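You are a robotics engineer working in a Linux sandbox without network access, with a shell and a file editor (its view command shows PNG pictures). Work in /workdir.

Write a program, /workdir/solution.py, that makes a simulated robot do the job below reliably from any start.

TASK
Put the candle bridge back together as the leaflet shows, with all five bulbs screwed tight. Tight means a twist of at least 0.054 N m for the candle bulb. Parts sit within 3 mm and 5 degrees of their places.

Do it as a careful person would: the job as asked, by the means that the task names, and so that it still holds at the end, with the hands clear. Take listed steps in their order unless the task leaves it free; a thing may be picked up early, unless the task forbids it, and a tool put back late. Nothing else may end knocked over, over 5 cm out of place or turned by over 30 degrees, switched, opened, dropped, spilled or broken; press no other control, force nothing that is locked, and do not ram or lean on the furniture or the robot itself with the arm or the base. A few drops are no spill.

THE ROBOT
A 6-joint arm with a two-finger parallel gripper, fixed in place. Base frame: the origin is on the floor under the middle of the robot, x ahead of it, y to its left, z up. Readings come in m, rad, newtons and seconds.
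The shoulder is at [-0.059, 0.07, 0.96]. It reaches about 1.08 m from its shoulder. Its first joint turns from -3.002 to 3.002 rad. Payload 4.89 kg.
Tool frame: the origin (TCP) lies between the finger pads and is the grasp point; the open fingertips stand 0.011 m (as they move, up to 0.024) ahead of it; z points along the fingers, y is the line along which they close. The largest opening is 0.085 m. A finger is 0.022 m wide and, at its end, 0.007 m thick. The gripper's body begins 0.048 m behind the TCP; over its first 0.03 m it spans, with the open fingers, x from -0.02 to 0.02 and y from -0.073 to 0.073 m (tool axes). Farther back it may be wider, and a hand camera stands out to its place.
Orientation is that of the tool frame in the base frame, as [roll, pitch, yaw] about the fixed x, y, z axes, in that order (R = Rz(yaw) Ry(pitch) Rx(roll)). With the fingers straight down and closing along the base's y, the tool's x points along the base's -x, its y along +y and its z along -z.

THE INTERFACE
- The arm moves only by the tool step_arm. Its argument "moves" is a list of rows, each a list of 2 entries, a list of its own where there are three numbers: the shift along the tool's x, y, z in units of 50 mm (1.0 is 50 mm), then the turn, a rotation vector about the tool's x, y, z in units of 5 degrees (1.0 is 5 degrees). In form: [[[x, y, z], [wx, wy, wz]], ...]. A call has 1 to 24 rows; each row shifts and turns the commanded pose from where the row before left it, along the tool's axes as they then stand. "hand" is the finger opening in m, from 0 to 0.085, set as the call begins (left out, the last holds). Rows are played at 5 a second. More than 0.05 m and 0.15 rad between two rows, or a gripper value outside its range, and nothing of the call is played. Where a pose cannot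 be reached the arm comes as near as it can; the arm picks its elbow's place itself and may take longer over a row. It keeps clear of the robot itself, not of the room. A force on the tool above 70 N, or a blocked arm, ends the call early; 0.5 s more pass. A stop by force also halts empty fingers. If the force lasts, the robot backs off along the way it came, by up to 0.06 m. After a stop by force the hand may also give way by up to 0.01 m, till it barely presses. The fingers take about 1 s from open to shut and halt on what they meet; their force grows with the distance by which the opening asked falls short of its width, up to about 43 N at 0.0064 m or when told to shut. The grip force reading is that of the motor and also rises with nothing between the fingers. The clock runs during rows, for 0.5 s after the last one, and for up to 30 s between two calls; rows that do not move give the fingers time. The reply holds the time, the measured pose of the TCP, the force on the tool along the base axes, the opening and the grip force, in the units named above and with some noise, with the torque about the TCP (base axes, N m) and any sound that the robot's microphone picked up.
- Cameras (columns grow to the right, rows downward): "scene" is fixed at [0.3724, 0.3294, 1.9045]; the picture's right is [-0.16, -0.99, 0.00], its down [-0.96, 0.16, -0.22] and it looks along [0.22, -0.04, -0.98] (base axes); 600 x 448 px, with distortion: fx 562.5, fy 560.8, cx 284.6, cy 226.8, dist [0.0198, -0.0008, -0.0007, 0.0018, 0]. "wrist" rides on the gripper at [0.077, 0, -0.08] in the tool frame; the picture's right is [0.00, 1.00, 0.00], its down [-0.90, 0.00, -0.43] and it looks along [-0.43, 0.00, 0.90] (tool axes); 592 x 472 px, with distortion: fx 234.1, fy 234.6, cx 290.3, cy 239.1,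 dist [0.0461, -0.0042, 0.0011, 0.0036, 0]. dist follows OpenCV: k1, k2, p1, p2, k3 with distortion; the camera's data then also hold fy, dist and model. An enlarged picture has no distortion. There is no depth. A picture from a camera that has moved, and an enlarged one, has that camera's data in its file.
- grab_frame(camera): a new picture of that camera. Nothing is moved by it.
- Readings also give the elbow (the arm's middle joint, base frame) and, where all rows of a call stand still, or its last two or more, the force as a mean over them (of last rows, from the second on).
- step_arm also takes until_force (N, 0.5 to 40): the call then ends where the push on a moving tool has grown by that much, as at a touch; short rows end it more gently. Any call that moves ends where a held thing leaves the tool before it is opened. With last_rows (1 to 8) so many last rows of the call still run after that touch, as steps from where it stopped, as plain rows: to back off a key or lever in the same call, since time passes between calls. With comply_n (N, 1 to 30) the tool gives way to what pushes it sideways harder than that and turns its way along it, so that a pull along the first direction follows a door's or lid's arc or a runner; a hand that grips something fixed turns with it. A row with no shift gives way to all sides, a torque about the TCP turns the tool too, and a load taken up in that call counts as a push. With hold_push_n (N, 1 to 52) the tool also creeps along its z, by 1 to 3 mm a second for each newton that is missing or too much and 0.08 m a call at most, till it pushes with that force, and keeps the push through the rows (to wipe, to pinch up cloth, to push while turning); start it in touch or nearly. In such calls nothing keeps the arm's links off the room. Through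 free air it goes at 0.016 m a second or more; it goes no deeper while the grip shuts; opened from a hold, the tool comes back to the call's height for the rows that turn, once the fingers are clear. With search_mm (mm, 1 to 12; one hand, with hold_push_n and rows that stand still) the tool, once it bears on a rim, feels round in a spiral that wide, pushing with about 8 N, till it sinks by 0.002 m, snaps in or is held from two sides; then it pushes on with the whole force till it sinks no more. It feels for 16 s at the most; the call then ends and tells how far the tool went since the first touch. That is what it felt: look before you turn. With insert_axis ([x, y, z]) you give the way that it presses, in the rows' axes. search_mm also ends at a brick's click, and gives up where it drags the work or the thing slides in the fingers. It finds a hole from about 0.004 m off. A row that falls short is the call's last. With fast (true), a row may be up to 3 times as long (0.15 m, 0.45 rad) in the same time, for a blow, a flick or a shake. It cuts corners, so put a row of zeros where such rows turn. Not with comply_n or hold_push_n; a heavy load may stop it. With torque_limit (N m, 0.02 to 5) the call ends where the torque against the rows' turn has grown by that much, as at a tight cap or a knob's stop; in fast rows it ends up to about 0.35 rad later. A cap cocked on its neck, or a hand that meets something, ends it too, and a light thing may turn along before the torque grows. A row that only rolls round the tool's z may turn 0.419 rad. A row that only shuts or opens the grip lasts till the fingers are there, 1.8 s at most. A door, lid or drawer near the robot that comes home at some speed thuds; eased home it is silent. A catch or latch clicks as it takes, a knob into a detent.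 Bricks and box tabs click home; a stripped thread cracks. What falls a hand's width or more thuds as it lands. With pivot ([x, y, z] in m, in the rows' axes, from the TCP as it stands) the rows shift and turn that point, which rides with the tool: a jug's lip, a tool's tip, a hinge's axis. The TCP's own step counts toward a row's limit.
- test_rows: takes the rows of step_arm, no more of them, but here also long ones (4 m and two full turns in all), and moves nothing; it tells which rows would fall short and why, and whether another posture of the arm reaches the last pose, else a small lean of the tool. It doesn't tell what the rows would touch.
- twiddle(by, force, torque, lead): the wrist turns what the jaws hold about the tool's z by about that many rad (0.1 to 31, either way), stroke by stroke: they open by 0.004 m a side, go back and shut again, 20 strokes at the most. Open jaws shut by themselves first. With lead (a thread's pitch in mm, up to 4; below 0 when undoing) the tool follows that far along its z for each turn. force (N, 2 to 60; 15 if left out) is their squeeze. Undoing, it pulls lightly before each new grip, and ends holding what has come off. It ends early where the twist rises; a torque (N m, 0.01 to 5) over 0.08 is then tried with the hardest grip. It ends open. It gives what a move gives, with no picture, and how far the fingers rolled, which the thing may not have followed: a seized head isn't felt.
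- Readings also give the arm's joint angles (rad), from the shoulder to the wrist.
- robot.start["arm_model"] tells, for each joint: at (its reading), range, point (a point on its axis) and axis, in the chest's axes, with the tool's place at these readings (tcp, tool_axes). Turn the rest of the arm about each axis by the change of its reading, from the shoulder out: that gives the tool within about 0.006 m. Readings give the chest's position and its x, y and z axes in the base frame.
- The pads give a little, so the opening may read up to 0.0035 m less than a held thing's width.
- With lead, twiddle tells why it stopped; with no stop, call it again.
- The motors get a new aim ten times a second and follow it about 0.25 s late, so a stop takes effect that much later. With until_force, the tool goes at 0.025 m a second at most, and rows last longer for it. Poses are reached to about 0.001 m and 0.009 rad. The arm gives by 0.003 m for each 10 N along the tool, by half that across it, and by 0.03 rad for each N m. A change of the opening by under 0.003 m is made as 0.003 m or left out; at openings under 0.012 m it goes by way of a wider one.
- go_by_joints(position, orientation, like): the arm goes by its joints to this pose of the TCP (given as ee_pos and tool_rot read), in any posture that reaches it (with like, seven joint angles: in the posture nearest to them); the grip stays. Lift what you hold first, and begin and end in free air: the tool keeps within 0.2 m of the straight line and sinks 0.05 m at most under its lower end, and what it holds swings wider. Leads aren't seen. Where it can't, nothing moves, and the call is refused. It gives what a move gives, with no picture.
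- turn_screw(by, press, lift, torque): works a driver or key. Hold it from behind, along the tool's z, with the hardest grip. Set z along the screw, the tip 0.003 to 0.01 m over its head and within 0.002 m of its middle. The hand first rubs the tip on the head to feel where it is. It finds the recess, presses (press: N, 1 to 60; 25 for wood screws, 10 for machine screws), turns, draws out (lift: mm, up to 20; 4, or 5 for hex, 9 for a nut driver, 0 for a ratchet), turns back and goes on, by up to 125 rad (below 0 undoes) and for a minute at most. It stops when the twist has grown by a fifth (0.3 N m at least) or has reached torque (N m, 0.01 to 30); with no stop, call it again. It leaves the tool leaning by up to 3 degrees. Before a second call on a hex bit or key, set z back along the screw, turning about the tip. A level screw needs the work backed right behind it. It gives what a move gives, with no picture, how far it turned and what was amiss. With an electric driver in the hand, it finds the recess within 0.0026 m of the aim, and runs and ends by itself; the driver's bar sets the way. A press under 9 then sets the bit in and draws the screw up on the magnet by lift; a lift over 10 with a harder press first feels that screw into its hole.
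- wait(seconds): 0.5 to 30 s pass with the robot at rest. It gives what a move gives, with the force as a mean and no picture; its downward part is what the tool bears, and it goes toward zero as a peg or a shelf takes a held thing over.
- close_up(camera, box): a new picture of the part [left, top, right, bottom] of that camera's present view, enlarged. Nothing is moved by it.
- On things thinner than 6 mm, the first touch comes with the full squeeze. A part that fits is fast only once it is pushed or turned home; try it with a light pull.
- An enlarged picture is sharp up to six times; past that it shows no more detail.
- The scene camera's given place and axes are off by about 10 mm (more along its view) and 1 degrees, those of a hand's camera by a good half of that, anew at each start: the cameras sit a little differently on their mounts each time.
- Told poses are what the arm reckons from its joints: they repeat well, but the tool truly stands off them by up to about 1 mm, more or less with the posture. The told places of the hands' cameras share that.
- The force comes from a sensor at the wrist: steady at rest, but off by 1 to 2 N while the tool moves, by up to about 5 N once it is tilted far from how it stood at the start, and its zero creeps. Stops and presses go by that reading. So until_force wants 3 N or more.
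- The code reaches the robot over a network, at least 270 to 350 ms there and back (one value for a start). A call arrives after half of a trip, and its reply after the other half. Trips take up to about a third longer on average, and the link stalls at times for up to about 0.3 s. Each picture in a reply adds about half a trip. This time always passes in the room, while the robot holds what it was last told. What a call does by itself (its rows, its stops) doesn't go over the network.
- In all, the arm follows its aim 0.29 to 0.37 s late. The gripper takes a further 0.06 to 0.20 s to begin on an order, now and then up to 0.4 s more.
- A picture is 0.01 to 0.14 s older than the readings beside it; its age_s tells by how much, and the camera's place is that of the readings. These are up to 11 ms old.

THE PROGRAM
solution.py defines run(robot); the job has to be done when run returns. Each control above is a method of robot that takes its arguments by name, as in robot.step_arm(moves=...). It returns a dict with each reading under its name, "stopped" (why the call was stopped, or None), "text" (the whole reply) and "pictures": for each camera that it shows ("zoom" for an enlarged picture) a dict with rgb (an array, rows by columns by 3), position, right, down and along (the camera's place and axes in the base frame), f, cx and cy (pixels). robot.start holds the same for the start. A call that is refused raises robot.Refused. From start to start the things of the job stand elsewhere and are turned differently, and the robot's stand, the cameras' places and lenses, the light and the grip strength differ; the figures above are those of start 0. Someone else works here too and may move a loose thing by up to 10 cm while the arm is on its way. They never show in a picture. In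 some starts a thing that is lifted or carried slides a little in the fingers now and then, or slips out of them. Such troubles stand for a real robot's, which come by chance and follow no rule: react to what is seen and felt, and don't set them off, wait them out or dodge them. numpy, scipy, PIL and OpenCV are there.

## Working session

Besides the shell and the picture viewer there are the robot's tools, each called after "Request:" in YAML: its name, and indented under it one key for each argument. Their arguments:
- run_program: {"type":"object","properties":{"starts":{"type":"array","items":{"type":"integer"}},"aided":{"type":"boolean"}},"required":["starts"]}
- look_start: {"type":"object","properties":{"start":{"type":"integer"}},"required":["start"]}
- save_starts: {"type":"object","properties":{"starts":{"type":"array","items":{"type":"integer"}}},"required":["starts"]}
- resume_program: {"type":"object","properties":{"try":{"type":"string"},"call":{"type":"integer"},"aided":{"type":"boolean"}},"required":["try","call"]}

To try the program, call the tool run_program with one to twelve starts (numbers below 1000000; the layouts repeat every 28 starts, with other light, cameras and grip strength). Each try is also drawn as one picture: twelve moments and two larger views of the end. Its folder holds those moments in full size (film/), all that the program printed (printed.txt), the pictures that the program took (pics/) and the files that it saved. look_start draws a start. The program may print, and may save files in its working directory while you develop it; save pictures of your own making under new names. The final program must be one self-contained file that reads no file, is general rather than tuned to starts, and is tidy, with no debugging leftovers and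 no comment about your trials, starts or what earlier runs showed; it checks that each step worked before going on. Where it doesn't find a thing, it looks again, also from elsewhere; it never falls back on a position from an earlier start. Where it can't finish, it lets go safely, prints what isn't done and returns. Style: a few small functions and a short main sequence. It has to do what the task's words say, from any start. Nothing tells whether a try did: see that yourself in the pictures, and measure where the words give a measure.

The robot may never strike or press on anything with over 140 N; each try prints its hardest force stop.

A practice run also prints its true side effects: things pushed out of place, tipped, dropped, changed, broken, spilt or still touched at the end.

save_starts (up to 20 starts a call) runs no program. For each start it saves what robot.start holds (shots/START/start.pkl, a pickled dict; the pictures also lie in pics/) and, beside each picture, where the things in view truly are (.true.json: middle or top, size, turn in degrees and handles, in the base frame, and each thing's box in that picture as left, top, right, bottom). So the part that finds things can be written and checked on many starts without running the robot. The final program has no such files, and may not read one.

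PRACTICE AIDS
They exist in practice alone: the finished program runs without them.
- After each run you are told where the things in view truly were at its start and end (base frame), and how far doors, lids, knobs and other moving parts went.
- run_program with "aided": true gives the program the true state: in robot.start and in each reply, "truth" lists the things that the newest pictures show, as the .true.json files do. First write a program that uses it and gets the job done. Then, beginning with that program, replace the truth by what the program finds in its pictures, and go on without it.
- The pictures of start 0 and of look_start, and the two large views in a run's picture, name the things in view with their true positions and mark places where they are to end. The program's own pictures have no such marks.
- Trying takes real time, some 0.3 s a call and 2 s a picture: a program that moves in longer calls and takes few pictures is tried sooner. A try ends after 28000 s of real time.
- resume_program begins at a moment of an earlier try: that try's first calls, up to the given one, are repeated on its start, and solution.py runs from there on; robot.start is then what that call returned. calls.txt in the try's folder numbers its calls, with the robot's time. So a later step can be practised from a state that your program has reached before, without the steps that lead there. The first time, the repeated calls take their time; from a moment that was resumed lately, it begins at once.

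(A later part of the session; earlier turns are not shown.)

Request:
run_program:
  starts: [1017,301,302,303]

```text
start 1017: the program ran to its end; ended at 823 s after 294 calls; force stops 0; side effects: none; picture: runs/059_start1017/film.png
truly, at the start (base frame, m): candle bridge middle [0.605, 0.28, 0.821], turned -90.0 degrees; drip ring middle [0.388, 0.523, 0.746], turned 93.0 degrees; candle sleeve middle [0.571, 0.697, 0.77], turned 32.0 degrees; drip ring middle [0.77, 0.606, 0.746], turned -170.0 degrees; candle sleeve middle [0.583, 0.599, 0.782], turned 126.0 degrees; drip ring middle [0.707, 0.329, 0.746], turned 145.0 degrees; candle sleeve middle [0.729, 0.472, 0.77], turned -57.0 degrees; drip ring middle [0.635, 0.584, 0.758], turned 115.0 degrees; candle sleeve middle [0.382, 0.451, 0.77], turned -26.0 degrees; drip ring middle [0.467, 0.281, 0.746], turned -72.0 degrees; candle sleeve middle [0.504, 0.458, 0.749], turned 4.0 degrees; fir tree middle [0.783, 0.042, 0.755], turned -91.0 degrees; toadstool middle [0.483, 0.172, 0.768], turned -103.0 degrees; fir tree middle [0.637, -0.117, 0.764], turned 40.0 degrees; candle bulb middle [0.702, 0.18, 0.748], turned -129.0 degrees; candle bulb middle [0.488, 0.239, 0.748], turned -94.0 degrees
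truly, at the end (base frame, m): candle bridge middle [0.605, 0.28, 0.821], turned -90.0 degrees; drip ring middle [0.635, 0.21, 0.818], turned 165.0 degrees; candle sleeve middle [0.571, 0.697, 0.77], turned 32.0 degrees; drip ring middle [0.635, 0.42, 0.791], turned -156.0 degrees; candle sleeve middle [0.421, 0.349, 0.77], turned 131.0 degrees; drip ring middle [0.635, 0.14, 0.791], turned 81.0 degrees; candle sleeve middle [0.729, 0.472, 0.77], turned -57.0 degrees; drip ring middle [0.635, 0.584, 0.758], turned 115.0 degrees; candle sleeve middle [0.382, 0.451, 0.77], turned -26.0 degrees; drip ring middle [0.635, 0.349, 0.818], turned -122.0 degrees; candle sleeve middle [0.504, 0.458, 0.749], turned 4.0 degrees; fir tree middle [0.783, 0.042, 0.755], turned -91.0 degrees; toadstool middle [0.483, 0.172, 0.768], turned -103.0 degrees; fir tree middle [0.637, -0.117, 0.764], turned 40.0 degrees; candle bulb middle [0.702, 0.18, 0.748], turned -129.0 degrees; candle bulb middle [0.488, 0.239, 0.748], turned -94.0 degrees
drip ring at +0 mm: the drip ring cannot be got at
drip ring at +0 mm: the drip ring cannot be got at
drip ring at +0 mm: the drip ring cannot be got at
drip ring at +0 mm: the drip ring cannot be got at
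drip ring at +0 mm: the drip ring cannot be got at
drip ring at +0 mm: the drip ring cannot be got at
giving up on the drip ring at +0 mm
not done: drip ring at +0 mm, candle sleeve at -140 mm, candle sleeve at +140 mm, candle sleeve at -70 mm, candle sleeve at +70 mm, candle sleeve at +0 mm, candle bulb at -140 mm, candle bulb at +140 mm, candle bulb at -70 mm, candle bulb at +70 mm, candle bulb at +0 mm, fir tree at -105 mm, fir tree at +105 mm, toadstool at +0 mm
real 773 cpu 160 calls 294

start 301: the program ran to its end; ended at 1733 s after 434 calls; force stops 0; side effects: none; picture: runs/059_start301/film.png
truly, at the start (base frame, m): candle bridge middle [0.555, 0.23, 0.821], turned -90.0 degrees; drip ring middle [0.36, 0.345, 0.746], turned 150.0 degrees; candle sleeve middle [0.425, 0.377, 0.77], turned 56.0 degrees; drip ring middle [0.368, 0.607, 0.754], turned -161.0 degrees; candle sleeve middle [0.623, 0.479, 0.782], turned 128.0 degrees; drip ring middle [0.439, 0.264, 0.746], turned -47.0 degrees; candle sleeve middle [0.682, 0.306, 0.77], turned 129.0 degrees; drip ring middle [0.711, 0.528, 0.746], turned -149.0 degrees; candle sleeve middle [0.684, 0.403, 0.77], turned 8.0 degrees; drip ring middle [0.73, 0.632, 0.746], turned 179.0 degrees; candle sleeve middle [0.642, 0.396, 0.77], turned 79.0 degrees; fir tree middle [0.426, 0.075, 0.777], turned -130.0 degrees; toadstool middle [0.353, 0.072, 0.768], turned 121.0 degrees; fir tree middle [0.728, -0.152, 0.777], turned -99.0 degrees; candle bulb middle [0.451, -0.02, 0.777], turned -111.0 degrees; candle bulb middle [0.314, 0.175, 0.748], turned -126.0 degrees
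truly, at the end (base frame, m): candle bridge middle [0.559, 0.23, 0.821], turned -90.0 degrees; drip ring middle [0.589, 0.089, 0.791], turned 147.0 degrees; candle sleeve middle [0.589, 0.089, 0.819], turned 52.0 degrees; drip ring middle [0.589, 0.229, 0.845], turned -156.0 degrees; candle sleeve middle [0.589, 0.299, 0.846], turned 124.0 degrees; drip ring middle [0.589, 0.16, 0.818], turned -45.0 degrees; candle sleeve middle [0.589, 0.37, 0.819], turned 134.0 degrees; drip ring middle [0.589, 0.37, 0.791], turned -166.0 degrees; candle sleeve middle [0.589, 0.229, 0.873], turned 9.0 degrees; drip ring middle [0.589, 0.299, 0.818], turned -148.0 degrees; candle sleeve middle [0.589, 0.16, 0.846], turned 82.0 degrees; fir tree middle [0.527, 0.124, 0.785], turned 18.0 degrees; toadstool middle [0.527, 0.229, 0.776], turned -86.0 degrees; fir tree middle [0.527, 0.335, 0.785], turned 28.0 degrees; candle bulb middle [0.589, 0.369, 0.864], turned -106.0 degrees; candle bulb middle [0.589, 0.229, 0.918], turned 107.0 degrees
the candle bridge is together and its bulbs are tight
real 2035 cpu 58 calls 434

start 302: the program ran to its end; ended at 1803 s after 461 calls; force stops 0; side effects: none; picture: runs/059_start302/film.png
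truly, at the start (base frame, m): candle bridge middle [0.655, 0.23, 0.821], turned -90.0 degrees; drip ring middle [0.53, 0.202, 0.746], turned 155.0 degrees; candle sleeve middle [0.632, 0.657, 0.77], turned -79.0 degrees; drip ring middle [0.785, 0.366, 0.746], turned 85.0 degrees; candle sleeve middle [0.616, 0.611, 0.77], turned 140.0 degrees; drip ring middle [0.819, 0.44, 0.746], turned -93.0 degrees; candle sleeve middle [0.443, 0.512, 0.77], turned 33.0 degrees; drip ring middle [0.649, 0.447, 0.758], turned -123.0 degrees; candle sleeve middle [0.517, 0.343, 0.77], turned 90.0 degrees; drip ring middle [0.5, 0.603, 0.754], turned 166.0 degrees; candle sleeve middle [0.459, 0.409, 0.77], turned 82.0 degrees; fir tree middle [0.45, 0.1, 0.777], turned 125.0 degrees; toadstool middle [0.766, 0.147, 0.768], turned -155.0 degrees; fir tree middle [0.507, 0.123, 0.777], turned 173.0 degrees; candle bulb middle [0.756, 0.056, 0.748], turned -149.0 degrees; candle bulb middle [0.455, 0.022, 0.748], turned 24.0 degrees
truly, at the end (base frame, m): candle bridge middle [0.653, 0.228, 0.821], turned -91.0 degrees; drip ring middle [0.686, 0.367, 0.791], turned -138.0 degrees; candle sleeve middle [0.683, 0.227, 0.873], turned -75.0 degrees; drip ring middle [0.679, 0.087, 0.791], turned 34.0 degrees; candle sleeve middle [0.681, 0.157, 0.846], turned 137.0 degrees; drip ring middle [0.684, 0.296, 0.818], turned -136.0 degrees; candle sleeve middle [0.684, 0.296, 0.846], turned 30.0 degrees; drip ring middle [0.681, 0.157, 0.818], turned -170.0 degrees; candle sleeve middle [0.686, 0.367, 0.819], turned 91.0 degrees; drip ring middle [0.683, 0.227, 0.845], turned 165.0 degrees; candle sleeve middle [0.679, 0.087, 0.819], turned 70.0 degrees; fir tree middle [0.618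, 0.123, 0.785], turned -88.0 degrees; toadstool middle [0.621, 0.228, 0.776], turned -12.0 degrees; fir tree middle [0.623, 0.334, 0.785], turned -101.0 degrees; candle bulb middle [0.684, 0.297, 0.891], turned 12.0 degrees; candle bulb middle [0.679, 0.087, 0.864], turned 153.0 degrees
the candle bridge is together and its bulbs are tight
real 2189 cpu 62 calls 461

start 303: the program ran to its end; ended at 1858 s after 469 calls; force stops 0; side effects: none; picture: runs/059_start303/film.png
truly, at the start (base frame, m): candle bridge middle [0.512, 0.277, 0.821], turned 73.0 degrees; drip ring middle [0.674, 0.712, 0.746], turned 141.0 degrees; candle sleeve middle [0.462, 0.69, 0.749], turned -7.0 degrees; drip ring middle [0.46, 0.522, 0.758], turned 159.0 degrees; candle sleeve middle [0.655, 0.643, 0.782], turned 150.0 degrees; drip ring middle [0.396, 0.516, 0.75], turned 18.0 degrees; candle sleeve middle [0.736, 0.54, 0.77], turned -157.0 degrees; drip ring middle [0.765, 0.456, 0.746], turned 130.0 degrees; candle sleeve middle [0.638, 0.498, 0.782], turned 163.0 degrees; drip ring middle [0.83, 0.61, 0.746], turned -141.0 degrees; candle sleeve middle [0.727, 0.359, 0.77], turned -116.0 degrees; fir tree middle [0.383, 0.047, 0.777], turned -95.0 degrees; toadstool middle [0.713, 0.144, 0.768], turned -133.0 degrees; fir tree middle [0.391, -0.012, 0.777], turned -10.0 degrees; candle bulb middle [0.501, 0.079, 0.748], turned -16.0 degrees; candle bulb middle [0.722, -0.023, 0.748], turned 148.0 degrees
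truly, at the end (base frame, m): candle bridge middle [0.503, 0.278, 0.821], turned 74.0 degrees; drip ring middle [0.514, 0.421, 0.791], turned 138.0 degrees; candle sleeve middle [0.475, 0.286, 0.873], turned 26.0 degrees; drip ring middle [0.494, 0.354, 0.818], turned 81.0 degrees; candle sleeve middle [0.495, 0.353, 0.846], turned 147.0 degrees; drip ring middle [0.475, 0.286, 0.845], turned 96.0 degrees; candle sleeve middle [0.455, 0.219, 0.846], turned -155.0 degrees; drip ring middle [0.436, 0.152, 0.791], turned 105.0 degrees; candle sleeve middle [0.514, 0.421, 0.819], turned 165.0 degrees; drip ring middle [0.455, 0.219, 0.818], turned -78.0 degrees; candle sleeve middle [0.436, 0.152, 0.819], turned -118.0 degrees; fir tree middle [0.505, 0.168, 0.785], turned -81.0 degrees; toadstool middle [0.534, 0.269, 0.776], turned 148.0 degrees; fir tree middle [0.563, 0.369, 0.785], turned -46.0 degrees; candle bulb middle [0.474, 0.286, 0.918], turned -122.0 degrees; candle bulb middle [0.435, 0.152, 0.864], turned -98.0 degrees
candle bulb at -140 mm: the fingers did not get hold of the candle bulb
the candle bridge is together and its bulbs are tight
real 2202 cpu 73 calls 469
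```

```bash
cd /workdir && ls runs/059_start1017; cut -c1-260 runs/059_start1017/notes.txt | tail -75; for s in 301 302 303; do grep -E " (push|felt) " runs/059_start$s/notes.txt | awk '{printf "%s ", $0} END{print ""}' | cut -c1-50 >/dev/null; done
```

```text
calls.txt
film
film.png
log.pkl
notes.txt
pics
printed.txt
solution.py
v40 c106 inspect <ring [635 583 757] t0> [<sleeve [583 599 781] t0> <ring [635 583 757] t0>] [<ring [635 583 757] t0>]
v40 c106 plan cost 1.0 tilt 0/0 w 18.4+5.0
v41 c109 pre <sleeve [584 599 781] t0> 0.99 (0.42 -0.08 0.00)
v41 c111 grip 0.22 17.90 18.44 (0.30 -0.70 0.10)
v41 c112 free False (-0.50 -0.20 -0.80)
v41 c115 aside <sleeve [422 347 769] t0> (-0.59 1.26 0.14) (-0.60 -1.10 1.30)
v43 c121 inspect <ring [635 583 757] t0> [<ring [635 584 758] t0>] []
v43 c121 PRINT drip ring at +0 mm: the drip ring cannot be got at
v51 c137 survey False [<ring [635 585 766] t1> <tree [782  41 754] t99> <tree [ 636 -118  763] t55> <toadstool [483 173 767] t1> <sleeve [505 458 749] t90> <sleeve [729 471 770] t0> <sleeve [382 451 770] t1> <sleeve [421 349 770] t0> <sleeve [572 697 769] t0> 
v52 c138 slid (0.84) (0.48 -0.14 -0.81)
v52 c138 bridge <bridge [605 279 821] t0>
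v52 c138 sits <ring [636 279 892] t3> 0.03 (0.07 -0.13 48.80) 3.43
v53 c140 slid (0.79) (-0.41 0.56 -0.23)
v53 c140 bridge <bridge [605 280 822] t0>
v53 c140 sits <ring [635 280 902] t2> -0.02 (-0.00 0.40 58.20) 2.08
v54 c142 slid (0.79) (-0.16 -0.34 0.20)
v54 c142 bridge <bridge [605 280 823] t0>
v54 c142 sits <ring [634 279 907] t4> 0.05 (-0.12 -0.77 62.73) 4.40
v56 c146 inspect <ring [635 585 766] t1> [<ring [635 584 757] t3>] []
v56 c146 PRINT drip ring at +0 mm: the drip ring cannot be got at
v70 c174 hole <bulb [634 352 891] t3> -0.41 0.33
v70 c174 hole <bulb [634 279 920] t4> -0.37 0.30
v70 c174 survey True [<ring [635 583 758] t4> <tree [783  41 753] t99> <tree [ 636 -118  763] t55> <toadstool [483 172 768] t1> <sleeve [729 471 769] t0> <sleeve [504 458 749] t90> <sleeve [571 697 770] t1> <sleeve [421 349 770] t1> <sleeve [382 451 769] t0> <
v71 c175 slid (0.80) (0.04 -0.36 -0.15)
v71 c175 bridge <bridge [605 279 822] t0>
v71 c175 sits <ring [637 279 902] t14> 0.01 (1.12 -1.06 58.50) 14.39
v72 c177 slid (0.81) (0.10 0.34 0.02)
v72 c177 bridge <bridge [605 280 822] t0>
v72 c177 sits <ring [635 279 886] t2> 0.03 (0.66 -0.37 41.95) 1.85
v73 c179 slid (0.80) (0.19 0.28 -0.01)
v73 c179 bridge <bridge [605 280 822] t0>
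v73 c179 sits <ring [634 280 878] t1> 0.19 (-0.84 -0.34 34.39) 0.59
v75 c183 inspect <ring [635 584 757] t0> [<ring [635 584 757] t0>] [<ring [635 584 757] t0>]
v75 c183 PRINT drip ring at +0 mm: the drip ring cannot be got at
v89 c211 hole <bulb [636 351 892] t4> -0.24 0.24
v89 c211 survey True [<ring [635 583 758] t3> <tree [783  41 754] t99> <tree [ 636 -118  763] t55> <toadstool [483 172 768] t1> <sleeve [504 457 749] t91> <sleeve [729 472 769] t0> <sleeve [571 696 770] t0> <sleeve [421 348 769] t0> <sleeve [382 451 769] t0> <
v90 c212 slid (0.80) (0.09 -0.34 -0.51)
v90 c212 bridge <bridge [605 279 822] t0>
v90 c212 sits <ring [635 279 892] t7> 0.04 (0.26 0.20 48.80) 6.98
v91 c214 slid (0.78) (0.10 0.51 0.10)
v91 c214 bridge <bridge [605 280 822] t0>
v91 c214 sits <ring [635 280 902] t5> -0.05 (-0.60 0.45 57.37) 4.70
v92 c216 slid (0.90) (0.16 -0.08 -0.08)
v92 c216 bridge <bridge [605 280 822] t0>
v92 c216 sits <ring [635 280 856] t3> 0.04 (0.16 0.70 12.28) 2.66
v94 c220 inspect <ring [635 584 758] t1> [<ring [635 584 758] t1>] [<ring [635 584 758] t1>]
v94 c220 PRINT drip ring at +0 mm: the drip ring cannot be got at
v108 c248 hole <bulb [635 350 894] t3> -0.23 0.26
v108 c248 survey True [<ring [635 583 757] t3> <tree [ 636 -118  763] t55> <tree [783  41 754] t99> <toadstool [483 172 768] t0> <sleeve [730 472 769] t0> <sleeve [572 696 770] t0> <sleeve [504 457 749] t90> <sleeve [421 348 769] t0> <sleeve [382 451 769] t0> 
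v109 c249 slid (0.78) (0.33 -0.41 -0.40)
v109 c249 bridge <bridge [605 279 822] t0>
v109 c249 sits <ring [635 279 893] t7> 0.03 (-0.07 0.57 49.39) 6.91
v110 c251 slid (0.78) (-0.10 0.67 -0.01)
v110 c251 bridge <bridge [605 280 822] t0>
v110 c251 sits <ring [635 280 901] t4> -0.05 (-0.65 -0.04 57.26) 3.50
v111 c253 slid (0.92) (-0.10 -0.17 0.16)
v111 c253 bridge <bridge [605 280 822] t0>
v111 c253 sits <ring [635 281 857] t12> 0.08 (0.17 3.08 13.03) 11.95
v113 c257 inspect <ring [635 583 757] t3> [<ring [634 584 757] t9>] []
v113 c257 PRINT drip ring at +0 mm: the drip ring cannot be got at
v127 c285 hole <bulb [636 350 892] t3> -0.29 0.27
v127 c285 survey True [<ring [635 583 758] t4> <tree [783  41 754] t99> <tree [ 637 -118  764] t55> <toadstool [483 172 768] t1> <sleeve [729 472 769] t0> <sleeve [571 696 770] t0> <sleeve [504 457 748] t90> <sleeve [421 348 769] t0> <sleeve [382 451 769] t0> 
v128 c286 slid (0.80) (0.21 -0.39 -0.37)
v128 c286 bridge <bridge [605 279 822] t0>
v128 c286 sits <ring [635 279 893] t6> 0.03 (0.33 -0.29 49.10) 6.15
v129 c288 slid (0.78) (-0.06 0.62 -0.01)
v129 c288 bridge <bridge [605 280 822] t0>
v129 c288 sits <ring [635 279 901] t4> -0.05 (-0.52 -0.09 57.36) 3.91
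v130 c290 slid (0.91) (0.20 -0.15 -0.06)
v130 c290 bridge <bridge [605 280 822] t0>
v130 c290 sits <ring [635 279 859] t12> 0.08 (0.57 0.75 15.06) 11.97
v132 c294 inspect <ring [635 583 758] t4> [<ring [635 584 758] t1>] []
v132 c294 PRINT drip ring at +0 mm: the drip ring cannot be got at
v132 c294 PRINT giving up on the drip ring at +0 mm
v132 c294 PRINT not done: drip ring at +0 mm, candle sleeve at -140 mm, candle sleeve at +140 mm, candle sleeve at -70 mm, candle sleeve at +70 mm, candle sleeve at +0 mm, cand
```

View /workdir/runs/059_start1017/film.png

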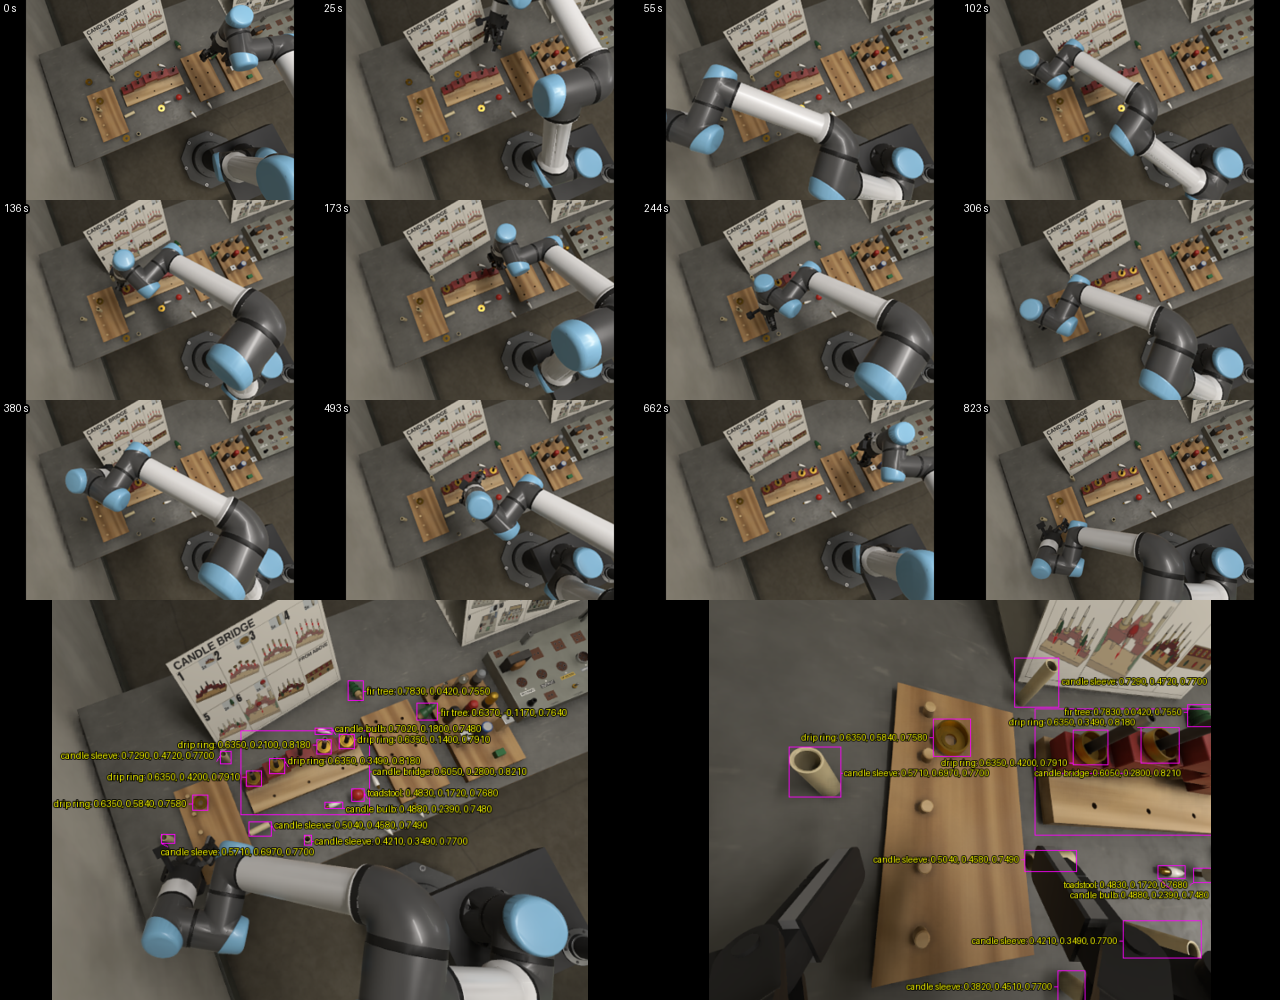

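```bash
cd /workdir && cut -c1-420 runs/059_start1017/notes.txt | head -22; echo; cut -c1-420 runs/053_start1017/notes.txt | head -12; cat src/60_scene.py; cat tools/replay.py | head -80
```

```text
v2 c7 large candle bridge 0.52 0.96
v2 c7 boards (1.59 1.38 1.05 1.58 1.78 1.04 1.08 1.21 1.58)
v2 c7 large leaflet 0.75 0.76
v14 c31 boards (1.61 1.54 0.93 1.40 1.30 0.99 0.64 1.23 1.54)
v16 c35 inspect <ring [771 606 745] t0> [<ring [770 606 746] t0>] []
v16 c35 plan cost 1.7 tilt 10/10 w 39.4+5.0
v17 c37 pre <ring [770 606 746] t0> 0.84 (0.66 -0.31 0.00)
v17 c39 grip 0.91 39.10 39.40 (-1.00 -0.10 -0.10)
v17 c40 free False (0.60 -0.50 0.60)
v18 c43 held <ring [636 418 876] t0> 0.90 (-0.01 0.13 -0.07) 0.06
v19 c44 slid (0.81) (-0.41 0.23 0.13)
v19 c44 bridge <bridge [604 280 822] t0>
v19 c45 insert None 59.73 60.00 (0.21 0.60) (-1.70 -3.50 0.30)
v19 c45 sunk None 59.73 (0.21 0.60) (-1.70 -3.50 0.30)
v19 c45 push (-1.90 -3.90 0.00)
v19 c46 push (-0.80 -0.40 -0.00)
v20 c49 slid (0.86) (-0.14 0.21 0.01)
v20 c49 bridge <bridge [604 280 822] t0>
v20 c49 sits <ring [634 420 791] t0> 1.06 (-0.33 -0.26 0.80) 0.60
v22 c53 inspect <ring [707 329 745] t1> [<ring [707 329 746] t0>] []
v22 c53 plan cost 1.6 tilt 0/0 w 39.4+5.0
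v23 c56 pre <ring [707 329 746] t0> 0.85 (-0.40 0.35 0.00)

v2 c7 large candle bridge 0.52 0.96
v2 c7 boards (1.59 1.38 1.05 1.58 1.78 1.04 1.08 1.21 1.58)
v2 c7 large leaflet 0.75 0.76
v14 c31 boards (1.65 1.58 0.97 1.46 1.84 0.98 1.05 1.01 1.52)
v16 c35 inspect <ring [771 606 745] t0> [<ring [770 606 746] t0>] []
v16 c35 plan cost 1.7 tilt 10/10 w 39.4+5.0
v17 c38 pre <ring [770 606 746] t0> 0.85 (0.22 -0.33 0.00)
v17 c40 grip 0.70 39.10 39.40 (0.20 -0.30 0.80)
v17 c41 free False (1.00 -1.10 -0.10)
v18 c44 held <ring [636 419 876] t0> 0.89 (0.11 0.27 -0.11) 0.17
v19 c45 slid (0.80) (-0.76 -0.18 0.04)
v19 c45 bridge <bridge [605 279 822] t0>

# ---------------------------------------------------------------- what stands on the table

BOARDS = PEG_BOARD, HOLE_BOARD, VALVE_RACK
MOUNT_SPREAD = np.diag([6 * MM, 6 * MM, 10 * MM, 0.7 * DEG, 0.7 * DEG, 0.7 * DEG])
JOINT_SPREAD = np.array([0, 0.001, 0.001, 0.002, 0.003, 0])


def random_yaws(count):
    return pose(axes=turn(UP * RANDOM.uniform(0, 2 * np.pi, (count, 1))))


def standing_at(search, rest, count=4000):
    """The best pose by colour of a large thing, whose pose at the origin is given."""
    seeds = search.seeds(random_yaws(count) @ rest)
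    return search.best(seeds, on_table(15 * MM, 8 * DEG)) if len(seeds) else None


def settle(thing, views, others):
    """Fit a large standing thing to its edges; returns how well it fits."""
    align(thing, views, others, on_table(8 * MM, 3 * DEG))
    return refine(thing, views, others, on_table(10 * MM, 3 * DEG, 2 * MM), (4, 2.5, 1.5))


def settle_either_way(shape, frame, views, others):
    """Fit a board as it stands and turned round; returns the better fit and the board."""
    tries = [Thing(shape, frame @ pose(axes=turn(UP * flip))) for flip in (0, np.pi)]
    return max(((settle(thing, views, others), thing) for thing in tries), key=lambda fit: fit[0])


def find_large(shape, rest, views, others):
    """Look for the bridge or the leaflet anywhere in the views."""
    search = ColourSearch(shape, views)
    search.rule_out(others, 10 * MM)
    for _ in range(3):
        frame = standing_at(search, rest, 8000)
        thing = None if frame is None else Thing(shape, frame)
        support = thing and settle(thing, views, others)
        NOTE('large', shape.name, support, thing and search.share(thing))
        if thing and min(support, search.share(thing)) > 0.2 and support + search.share(thing) > 0.75:
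            return thing
    raise Trouble(f'the {shape.name} is not in view')


def find_slabs(views, bridge):
    """Rough poses of the three wooden slabs that stand beside the bridge."""
    search, frames = ColourSearch(HOLE_BOARD, views), []
    search.rule_out([bridge])
    for _ in BOARDS:
        frames.append(standing_at(search, pose(bridge.pose[2, 3] * UP)))
        if frames[-1] is None:
            raise Trouble('a board is not in view')
        search.rule_out([Thing(HOLE_BOARD, frames[-1])], 20 * MM)
    return frames


def name_boards(frames, views, others):
    """The peg board, the hole board and the valve rack, told apart by how well they fit at the slabs' poses."""
    fits = []
    for shape in BOARDS:
        search = ColourSearch(shape, views)
        search.rule_out(others)
        tries = [settle_either_way(shape, search.improve(frame, on_table(10 * MM, 4 * DEG), 5, 80), views, others)
                 for frame in frames]
        fits.append([(support + search.share(board), board) for support, board in tries])
    NOTE('boards', np.array([[score for score, _ in row] for row in fits]))
    best = max(([fits[kind][slab] for kind, slab in enumerate(order)] for order in itertools.permutations(range(3))),
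               key=lambda choice: sum(score for score, _ in choice))
    if min(score for score, _ in best) < 1:
        raise Trouble('a board is not in view')
    return [thing for _, thing in best]


def seen_alone(bridge, view, others):
    """Where the bridge seems to stand in one view, whatever the camera's error; and how well it fits there."""
    alone = Thing(BRIDGE, bridge.pose)
    for edges in edges_of(alone, [view], others, 25 * MM):
        across = np.linalg.svd((view.eye - alone.middle)[None])[2][1:]
        shifts = lattice(np.arange(-25, 26) * MM, repeat=2) @ across
        alone.pose = shifted(alone.pose, shifts[edges.score(shifts @ edges.normals.T).argmax()])
    return alone, refine(alone, [view], others, free_pose(8 * MM, 1.5 * DEG), (4, 3, 3, 2, 2, 1.5, 1, 1))


def calibrate(bridge, views, others):
    """Find the errors of camera mount and joints from views of the bridge that differ in the hand's attitude."""
    calibration = views[0].calibration
    spread = np.concatenate([MOUNT_SPREAD.diagonal(), JOINT_SPREAD, on_table(20 * MM, 2 * DEG, 20 * MM).diagonal()])

    def adopt(values):
        calibration.mount, calibration.joint_errors, change = np.split(values * spread, 3)
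        return nudged(bridge.pose, change, bridge.middle)

    def errors(values):
        points = carry(adopt(values), BRIDGE_MARKS)
        misses = [(view.project(points)[0] - pixels).ravel() for view, pixels in seen]
        return np.concatenate([values, *[np.arcsinh(2 * miss) for miss in misses]])

    for _ in range(2):
        fits = [(view, *seen_alone(bridge, view, others)) for view in views]
        seen = [(view, view.project(carry(alone.pose, BRIDGE_MARKS))[0])
                for view, alone, support in fits if support > 0.6]
        bridge.pose = adopt(least_squares(errors, np.zeros(18)).x)
    return refine(bridge, views, others, on_table(5 * MM, 1 * DEG, 5 * MM), (2, 1.5, 1, 1, 0.7, 0.7, 0.7), MOUNT_SPREAD)
exec(open('/workdir/tools/lib.py').read())
import json,types
NOTES=[]
def NOTE(*a): NOTES.append(a)
def exposed(d,idx,grey=None):
    V=load_some(d,idx); cam=V[0].calibration
    if grey:
        k=grey/np.median(V[1].rgb[100:300,150:450,1]) if cam.grey[0]==90 else grey/cam.grey[1]
        out=[]
        for v in V:
            im=v.rgb*k+(np.random.default_rng(0).normal(0,1.5,v.rgb.shape) if k<1 else 0)
            out.append(View(cam,dict(v.meta,rgb=np.uint8(np.clip(im+.5,0,255))),v.told,v.opening,v.distance))
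        V=out
    cam.mount=np.zeros(6); cam.joint_errors=np.zeros(6); return V
class Replay(Workplace):
    def __init__(self,d,grey=None,upto=15):
        L=[l for l in pickle.load(open(f'/workdir/runs/{d}/log.pkl','rb')) if l[0]=='view']
        first=next((i for i,l in enumerate(L) if l[4]),3)
        self.V=exposed(d,[i for i in [0,1,2,*range(first,first+12)] if i<len(L)],grey)
        sc=json.load(open(f'/workdir/runs/{d}/pics/000_scene.json'))
        self.arm=types.SimpleNamespace(calibration=self.V[0].calibration,robot=types.SimpleNamespace(start=dict(pictures=dict(scene=sc))))
        self.bridge=self.table=self.leaflet=self.held=None; self.boards,self.furniture,self.loose,self.filled=[],[],[],[]
    def overview(self,aim,turned): return self.V[:3] if turned==0 else []
    def bridge_views(self,_): return self.V[3:9]
    def table_views(self,*a): return self.V[9:15]
RUNS={0:'020_start0',1:'023_start1',3:'024_start3',9:'023_start9',10:'023_start10',11:'024_start11',16:'024_start16',20:'024_start20',21:'018_start21',23:'018_start23'}
for d in os.listdir('/workdir/runs'):
    if d[:3] in('028','029'): RUNS[int(d[9:])%28]=d

RUNS.update({21:'030_start21',17:'030_start17',6:'030_start6',23:'030_start23'})

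RUNS[19]='042_start47'
```

```bash
cd /workdir && cat exp/rec.py; cat tools/lib.py | head -60; grep -n -i "board\|slab" src/20_shapes.py; sed -n 1,145p src/75_grasp.py
```

```text
# ---- development recorder
import pickle, time, traceback
LOG = []; NOTES = []; CALLS = [0]; T0 = time.time()
np.set_printoptions(suppress=True, precision=2, linewidth=200)
_vi = View.__init__
def _init(self, camera, picture, tool, opening, distance):
    _vi(self, camera, picture, tool, opening, distance)
    self.index = sum(1 for l in LOG if l[0] == 'view')
    LOG.append(('view', {k: v for k, v in picture.items() if k != 'rgb'}, tool, opening, snapshot(), distance))
View.__init__ = _init
JOB = [None]
def snapshot():
    j = JOB[0]
    if j is None or j.table is None: return None
    d = lambda t: (t.shape.name, t.pose.copy())
    return dict(mount=j.arm.calibration.mount.copy(), jerr=j.arm.calibration.joint_errors.copy(), grey=j.arm.calibration.grey, fixed=[d(t) for t in [j.bridge, *j.boards, j.leaflet, *j.furniture, *j.seated(j.bridge)]], loose=[d(t) for t in j.loose],
                held=j.held and j.held.name, grip=j.grip.copy(), joints=j.arm.joints, filled=[SEATS.index(s) for s in j.filled], failed=list(j.failed), calls=CALLS[0])
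def _plain(a):
    if isinstance(a, Thing): return (a.shape.name, a.pose.copy())
    if isinstance(a, Grasp): return dict(a._asdict())
    if isinstance(a, Seat): return str(a)
    if isinstance(a, list): return [_plain(b) for b in a]
    return a
def _text(a):
    if isinstance(a, Thing): return '<%s %s t%d>' % (a.shape.name.split()[-1], np.round(a.middle * 1e3).astype(int), angle(a.axis, UP) / DEG + .5)
    if isinstance(a, Grasp): return 'cost %.1f tilt %d/%d w %.1f+%.1f' % (a.cost, tilt(a.frame @ a.grip) / DEG + .5, tilt(a.grip) / DEG + .5, a.width * 1e3, (a.opening - a.width) * 500)
    if isinstance(a, list): return '[' + ' '.join(_text(b) for b in a) + ']'
    if isinstance(a, float): return '%.2f' % a
    if isinstance(a, np.ndarray): return '(' + ' '.join('%.2f' % v for v in a.ravel()) + ')'
    if isinstance(a, str): return a.split('; the commanded')[0].replace('the force on the tool changed by as much as was asked', 'FORCE')[:160]
    return str(a)
def NOTE(tag, *args):
    n = sum(1 for l in LOG if l[0] == 'view') - 1
    LOG.append(('note', tag, n, [_plain(a) for a in args]))
    with open('notes.txt', 'a') as f: f.write('v%d c%d %s %s\n' % (n, CALLS[0], tag, ' '.join(_text(a) for a in args)))
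_print = print
def print(*a, **k):
    NOTE('PRINT', ' '.join(str(b) for b in a)); _print(*a, **k)
class _Counted:
    def __init__(self, robot): self._r = robot
    def __getattr__(self, name):
        a = getattr(self._r, name)
        if name in ('start', 'Refused'): return a
        def call(**k):
            CALLS[0] += 1
            r = a(**k)
            for line in r['text'].split('\n'):
                if any(w in line for w in ('leant', 'thud', 'crack', 'click', 'sound', 'heard')): NOTE('TEXT', line)
            return r
        return call
_ji = Job.__init__
def _jinit(self, robot):
    _ji(self, robot); JOB[0] = self
Job.__init__ = _jinit
def dump():
    LOG.append(('end', snapshot())); pickle.dump(LOG, open('log.pkl', 'wb'))
def recorded(main):
    def run(robot):
        try: main(_Counted(robot))
        except Exception: NOTE('CRASH', traceback.format_exc()); traceback.print_exc()
        dump(); _print('real %.0f cpu %.0f calls %d' % (time.time() - T0, time.process_time(), CALLS[0]))
    return run
run = recorded(run)
import glob, sys, time, pickle, os
exec(compile('\n'.join(open(f).read() for f in sorted(glob.glob('/workdir/src/*.py'))),'/workdir/build.py','exec'))
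open('/workdir/build.py','w').write('\n'.join(open(f).read() for f in sorted(glob.glob('/workdir/src/*.py'))))
sys.path.insert(0,'/workdir/tools')
from data import *
np.set_printoptions(suppress=True,linewidth=160,precision=3)
def draw(view,things,scale=1,held=(),crop=None,col=(0,255,255)):
    im=cv2.resize(view.rgb,None,fx=scale,fy=scale,interpolation=cv2.INTER_CUBIC)
    for t in things:
        e=Edges(t,view,[o for o in things if o is not t],0.001)
        if e.count:
            for u in (view.project(e.points)[0]+0.5)*scale-0.5: cv2.circle(im,(int(u[0]*16),int(u[1]*16)),12,col,-1,cv2.LINE_AA,4)
    return im
def sheet(ims,cols,f='/tmp/a.png',labels=None):
    h=max(i.shape[0] for i in ims); w=max(i.shape[1] for i in ims); rows=(len(ims)+cols-1)//cols
    M=np.zeros((h*rows,w*cols,3),np.uint8)
    for k,i in enumerate(ims):
        M[k//cols*h:k//cols*h+i.shape[0],k%cols*w:k%cols*w+i.shape[1]]=i
        if labels: cv2.putText(M,str(labels[k]),(k%cols*w+3,k//cols*h+14),0,0.45,(255,255,0),1,cv2.LINE_AA)
    cv2.imwrite(f,M[...,::-1])
def oldviews(L,cam,tag='tile'):
    return [View(cam,l['pic'],pose(l['p'],l['R']),l['w']) for l in L if l['tag']==tag or tag is None]
def fulls(L,cam):
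    F=[]
    for l in L:
        if l['tag']=='full':
            p=dict(l['pic']); K=np.array([[p['f'],0,p['cx']],[0,p['fy'],p['cy']],[0,0,1]]); K2=K.copy(); K2[0,0]=K2[1,1]=p['f']=p['f']*1.06
            p['rgb']=cv2.undistort(p['rgb'],K,np.array(p['dist']),None,K2); F.append(View(cam,p,pose(l['p'],l['R']),0.085))
    return F
def ortho(v,T,x0,x1,y0,y1,r,z=0):
    g=np.stack(np.meshgrid(np.arange(x0,x1,r),np.arange(y1,y0,-r),[z]),-1)[:,:,0]*MM
    uv=v.project(carry(T,g))[0].astype(np.float32); return cv2.remap(v.rgb,uv,None,cv2.INTER_LINEAR),cv2.remap(v.free,uv,None,cv2.INTER_LINEAR)
def ticks(o,x0,x1,y0,y1,r,step=100):
    for x in range(int(np.ceil(x0/step))*step,int(x1),step): u=int((x-x0)/r); cv2.line(o,(u,0),(u,8),(0,255,255)); cv2.putText(o,str(x),(u+2,18),0,0.35,(255,255,0))
    for y in range(int(np.ceil(y0/step))*step,int(y1),step): u=int((y1-y)/r); cv2.line(o,(0,u),(8,u),(0,255,255)); cv2.putText(o,str(y),(10,u+4),0,0.35,(255,255,0))
    return o
SHAPES={s.name:s for s in (RING,SLEEVE,BULB,FIR,TOADSTOOL,BRIDGE,PEG_BOARD,HOLE_BOARD,VALVE_RACK,LEAFLET,TABLE,SURROUNDINGS)}
def load(d,cam=None):
    """views (with .snap) and end snapshot of a run folder"""
    L=pickle.load(open(f'/workdir/runs/{d}/log.pkl','rb')); files=sorted(glob.glob(f'/workdir/runs/{d}/pics/*_zoom.png'),key=lambda f:int(os.path.basename(f).split('_')[0]))
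    cam=cam or Calibration(); V=[]
    for l,f in zip([l for l in L if l[0]=='view'],files):
        p=dict(l[1]); p['rgb']=cv2.imread(f)[...,::-1].copy(); v=View(cam,p,l[2],l[3],*l[5:6]); v.snap=l[4]; v.meta=l[1]; V.append(v)
    end=L[-1][1]
    if end: cam.mount=end['mount'].copy(); cam.grey=end['grey']
    return V,end
def things_of(snap,key='fixed'): return [Thing(SHAPES[n],p.copy()) for n,p in snap[key]]
def classes(v):
    im=np.zeros(v.rgb.shape,np.float32)
    for n,c in (('brass',(255,160,0)),('cream',(0,200,255)),('white',(255,255,255)),('green',(0,255,0)),('red',(255,0,0))):
        im+=np.maximum(v.colour(n),0)[...,None]*np.array(c)
    return np.uint8(np.clip(im,0,255))
def recal(d):
    V,end=load(d); s=V[3].snap; V[0].calibration.mount=s['mount'].copy(); T=things_of(s); bridge=T[0]; before=bridge.pose
    calibrate(bridge,V[3:9],[T[4]])
    for t in T[1:5]: t.pose=bridge.pose@inverse(before)@t.pose; settle(t,V[:9],T[:5])
    f=T[3].pose@TABLE_FROM_RACK; f[2,3]=bridge.pose[2,3]; T[5].pose=T[6].pose=f
    return V,T
def recal(d):
    V,end=load(d); s=V[3].snap; V[0].calibration.mount=s['mount'].copy(); T=things_of(s); bridge=T[0]; before=bridge.pose
161:PEG_BOARD = Shape('peg board', [Box((-75, -140, 0), (75, 140, 12), 'wood'),
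164:HOLE_BOARD = Shape('hole board', [Box((-75, -140, 0), (75, 140, 22), 'wood')],

# ---------------------------------------------------------------- planning grasps and releases

# A grip is the tool's pose in the frame of the held part.
ASIDE_LEANS = {RING: [0], SLEEVE: [0, 90], BULB: [90], FIR: [99], TOADSTOOL: [70]}
STEEPEST = 62 * DEG
LIFT, HOVER, RETREAT, LET_GO = 80 * MM, 22 * MM, 55 * MM, 8 * MM

Grasp = namedtuple('Grasp', 'cost frame grip width opening')


class Seat(namedtuple('Seat', 'shape x y entry depth')):
    """A place on the bridge (mm): where a part's foot meets it, and how much lower the part ends."""

    def frame(self, bridge, sunk=None):
        height = self.entry - (self.depth if sunk is None else sunk / MM)
        return bridge.pose @ pose(np.array([self.x, self.y, height]) * MM)

    def __str__(self):
        return f'{self.shape.name} at {self.x:+d} mm'


SEATS = [*[Seat(shape, *post, depth) for shape, depth in ((RING, 64), (SLEEVE, 60), (BULB, 10.3)) for post in POSTS],
         *[Seat(shape, *place, 12) for shape, place in zip((FIR, FIR, TOADSTOOL), BRIDGE_HOLES)]]


def spins(count):
    return pose(axes=turn(UP * np.linspace(0, 2 * np.pi, count, endpoint=False)[:, None]))


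def tilt(tools):
    return angle(tools[..., :3, 2], -UP)


def grips_at(points, axes, side, depth, widths):
    """Grips that have points of a part this far beside the pads' middle and behind their tips."""
    on_pad = np.column_stack([side, 0 * side, fingertip(widths) - depth])
    return pose(points - np.einsum('nij,nj->ni', axes, on_pad), axes)


def outer_radii(shape, step):
    """Heights along a turned part, and its radius at each."""
    outline = np.vstack([spaced(a, b, step / 3) for a, b in shape.pieces[0].sides])
    radii = np.zeros(int(shape.high[2] / step) + 1)
    np.maximum.at(radii, np.int32(outline[:, 1] / step), outline[:, 0])
    return (np.arange(len(radii)) + 0.5) * step, radii


def crosswise_grips(shape, for_seat):
    """Grips across a part, with their widths and costs; for seating, only those on its widest stretch."""
    step = 0.5 * MM
    heights, radii = outer_radii(shape, step)
    widest = heights[radii > radii.max() - 0.1 * MM]
    stations = widest.mean() + np.arange(-9, 10) * (18 * MM if shape is SLEEVE else 6 * MM)
    within = widest if for_seat else heights
    slant, station, side, depth = lattice(
        np.arange(*((-170, 181) if not for_seat else (-60, 61) if shape is RING else (-10, 61)), 10) * DEG,
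        stations[(stations > within[0]) & (stations < within[-1])],
        np.array([0, -4, 4, -7, 7]) * MM, np.array([2, 4, 6, 9, 14]) * MM).T
    axes = turn(Y * (np.pi - slant)[:, None])
    along = heights - station[:, None]
    beside, behind = np.abs(side[:, None] + along * axes[:, 2, :1]), depth[:, None] - along * axes[:, 2, 2:]
    under_pad = (beside < 10 * MM) & (behind > 1 * MM) & (behind < 35 * MM)
    half = np.where(under_pad, radii, 0).max(1)
    touching = step * np.sum(under_pad & (radii > half[:, None] - 0.3 * MM), 1)
    off_pad = np.hypot(np.maximum(beside - 12 * MM, 0), np.maximum(-behind - 1 * MM, 0))
    wider = np.sqrt(np.maximum(radii ** 2 - off_pad ** 2, 0).max(1)) - half
    widths = 2 * (radii.max() - np.floor((radii.max() - half) / MM) * MM)
    grips = grips_at(station[:, None] * UP, axes, side, depth, widths)
    body = hand_spheres(2 * radii.max())
    clear = room_for_spheres(carry(grips, body[:, :3]), body[:, 3], [Thing(shape, pose())], 5 * MM) > 1 * MM
    costs = (1.5 * ramp(touching, np.clip(np.ptp(widest), 5 * MM, 16 * MM), 0) + 0.03 * np.abs(side) / MM
             + 0.04 * (14 - depth / MM) + 0.015 * np.abs(station - max(widest.mean(), widest[-1] - 15 * MM)) / MM
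             + 0.5 * wider / MM + for_seat * (slant / STEEPEST) ** 2)
    keep = clear & (wider < 0.8 * MM) & (touching >= (4 * MM if for_seat else 1 * MM)) & (half > 3.5 * MM)
    return grips[keep], widths[keep], costs[keep]


def lengthwise_grips(shape):
    """Grips from end to end of a slender part, with their widths and costs."""
    skew, roll, side, depth = lattice(np.arange(-16, 17, 4) * DEG, np.arange(-180, 180, 15) * DEG,
                                      np.arange(-8, 9, 2) * MM, np.array([3.5, 5.5]) * MM).T
    span = shape.high[2]
    axes = turn(X * np.pi / 2) @ turn(UP * skew[:, None]) @ turn(Y * roll[:, None])
    across, down = (span / 2 * np.abs(axes[:, 2, k]) for k in (0, 2))
    widths = np.round(span * np.cos(skew) / MM) * MM
    costs = 0.5 + 0.1 * (np.abs(side) + across) / MM + 3 * np.abs(skew) + 0.2 * (5.5 - depth / MM)
    keep = np.abs(side) + across < 8.5 * MM
    return grips_at(span / 2 * UP, axes, side, depth + down, widths)[keep], widths[keep], costs[keep]


@functools.cache
def grips_for(shape, for_seat):
    """Grips, their widths and their costs: those by which a part can be seated, or all by which it can be moved."""
    families = [crosswise_grips(shape, for_seat)] + ([] if for_seat or shape is RING else [lengthwise_grips(shape)])
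    return [np.concatenate(column) for column in zip(*families)]


def way_up(tools):
    """The most upright direction along which the fingers slide off a part."""
    closing = tools[..., :3, 1]
    return unit(UP - closing * closing[..., 2:])


def room_above(tools, ways, heights, opening, things, enough=12 * MM):
    """Least room for hand and arm while the tool rises along some ways to these heights."""
    room = np.full(len(tools), np.inf)
    for height in heights:
        alive = np.flatnonzero(room > 0)
        raised = shifted(tools[alive], height * ways[alive])
        room[alive] = np.minimum(room[alive], room_for_hand(raised, opening, things, enough))
        if height in (heights[0], heights[-1]):
            room[alive] = np.minimum(room[alive], room_for_arm(joints_for(raised), things, enough))
    return room


def cheapest(prior, extra, batch, patience):
    """Index and cost of a good option. Extra costs are worked out batch by batch, in the order of the prior ones."""
    order = np.argsort(prior)[:np.isfinite(prior).sum()]
    best, lowest = None, np.inf
    while len(order) and patience and prior[order[0]] < lowest - 0.2:
        some, order = order[:batch], order[batch:]
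        costs = prior[some] + extra(some)
        if costs.min() < lowest:
            best, lowest = some[costs.argmin()], costs.min()
        patience -= best is not None
        batch *= 1 if best is not None or batch > 2000 else 2
    return best, lowest


def strain(tools):
    """What tool poses cost by their nearness to the joints' limits; without end where they are out of reach."""
    joints = joints_for(tools)
    margin = np.minimum(joints - JOINT_LOW, JOINT_HIGH - joints).min(1)
    return np.where(np.isfinite(margin), 0.5 * ramp(margin, 0.4, 0), np.inf)


def cramp(tools, things):
    """What tool poses cost by the arm's nearness to things."""
    return 3 * ramp(room_for_arm(joints_for(tools), things, 40 * MM), 40 * MM, 0)


def best_release(frames, costs, grip, width, rise, things):
    """The best of some poses in which a held part can be brought down from a height and let go; and its cost."""
    tools, body = frames @ grip, hand_spheres(width)
```

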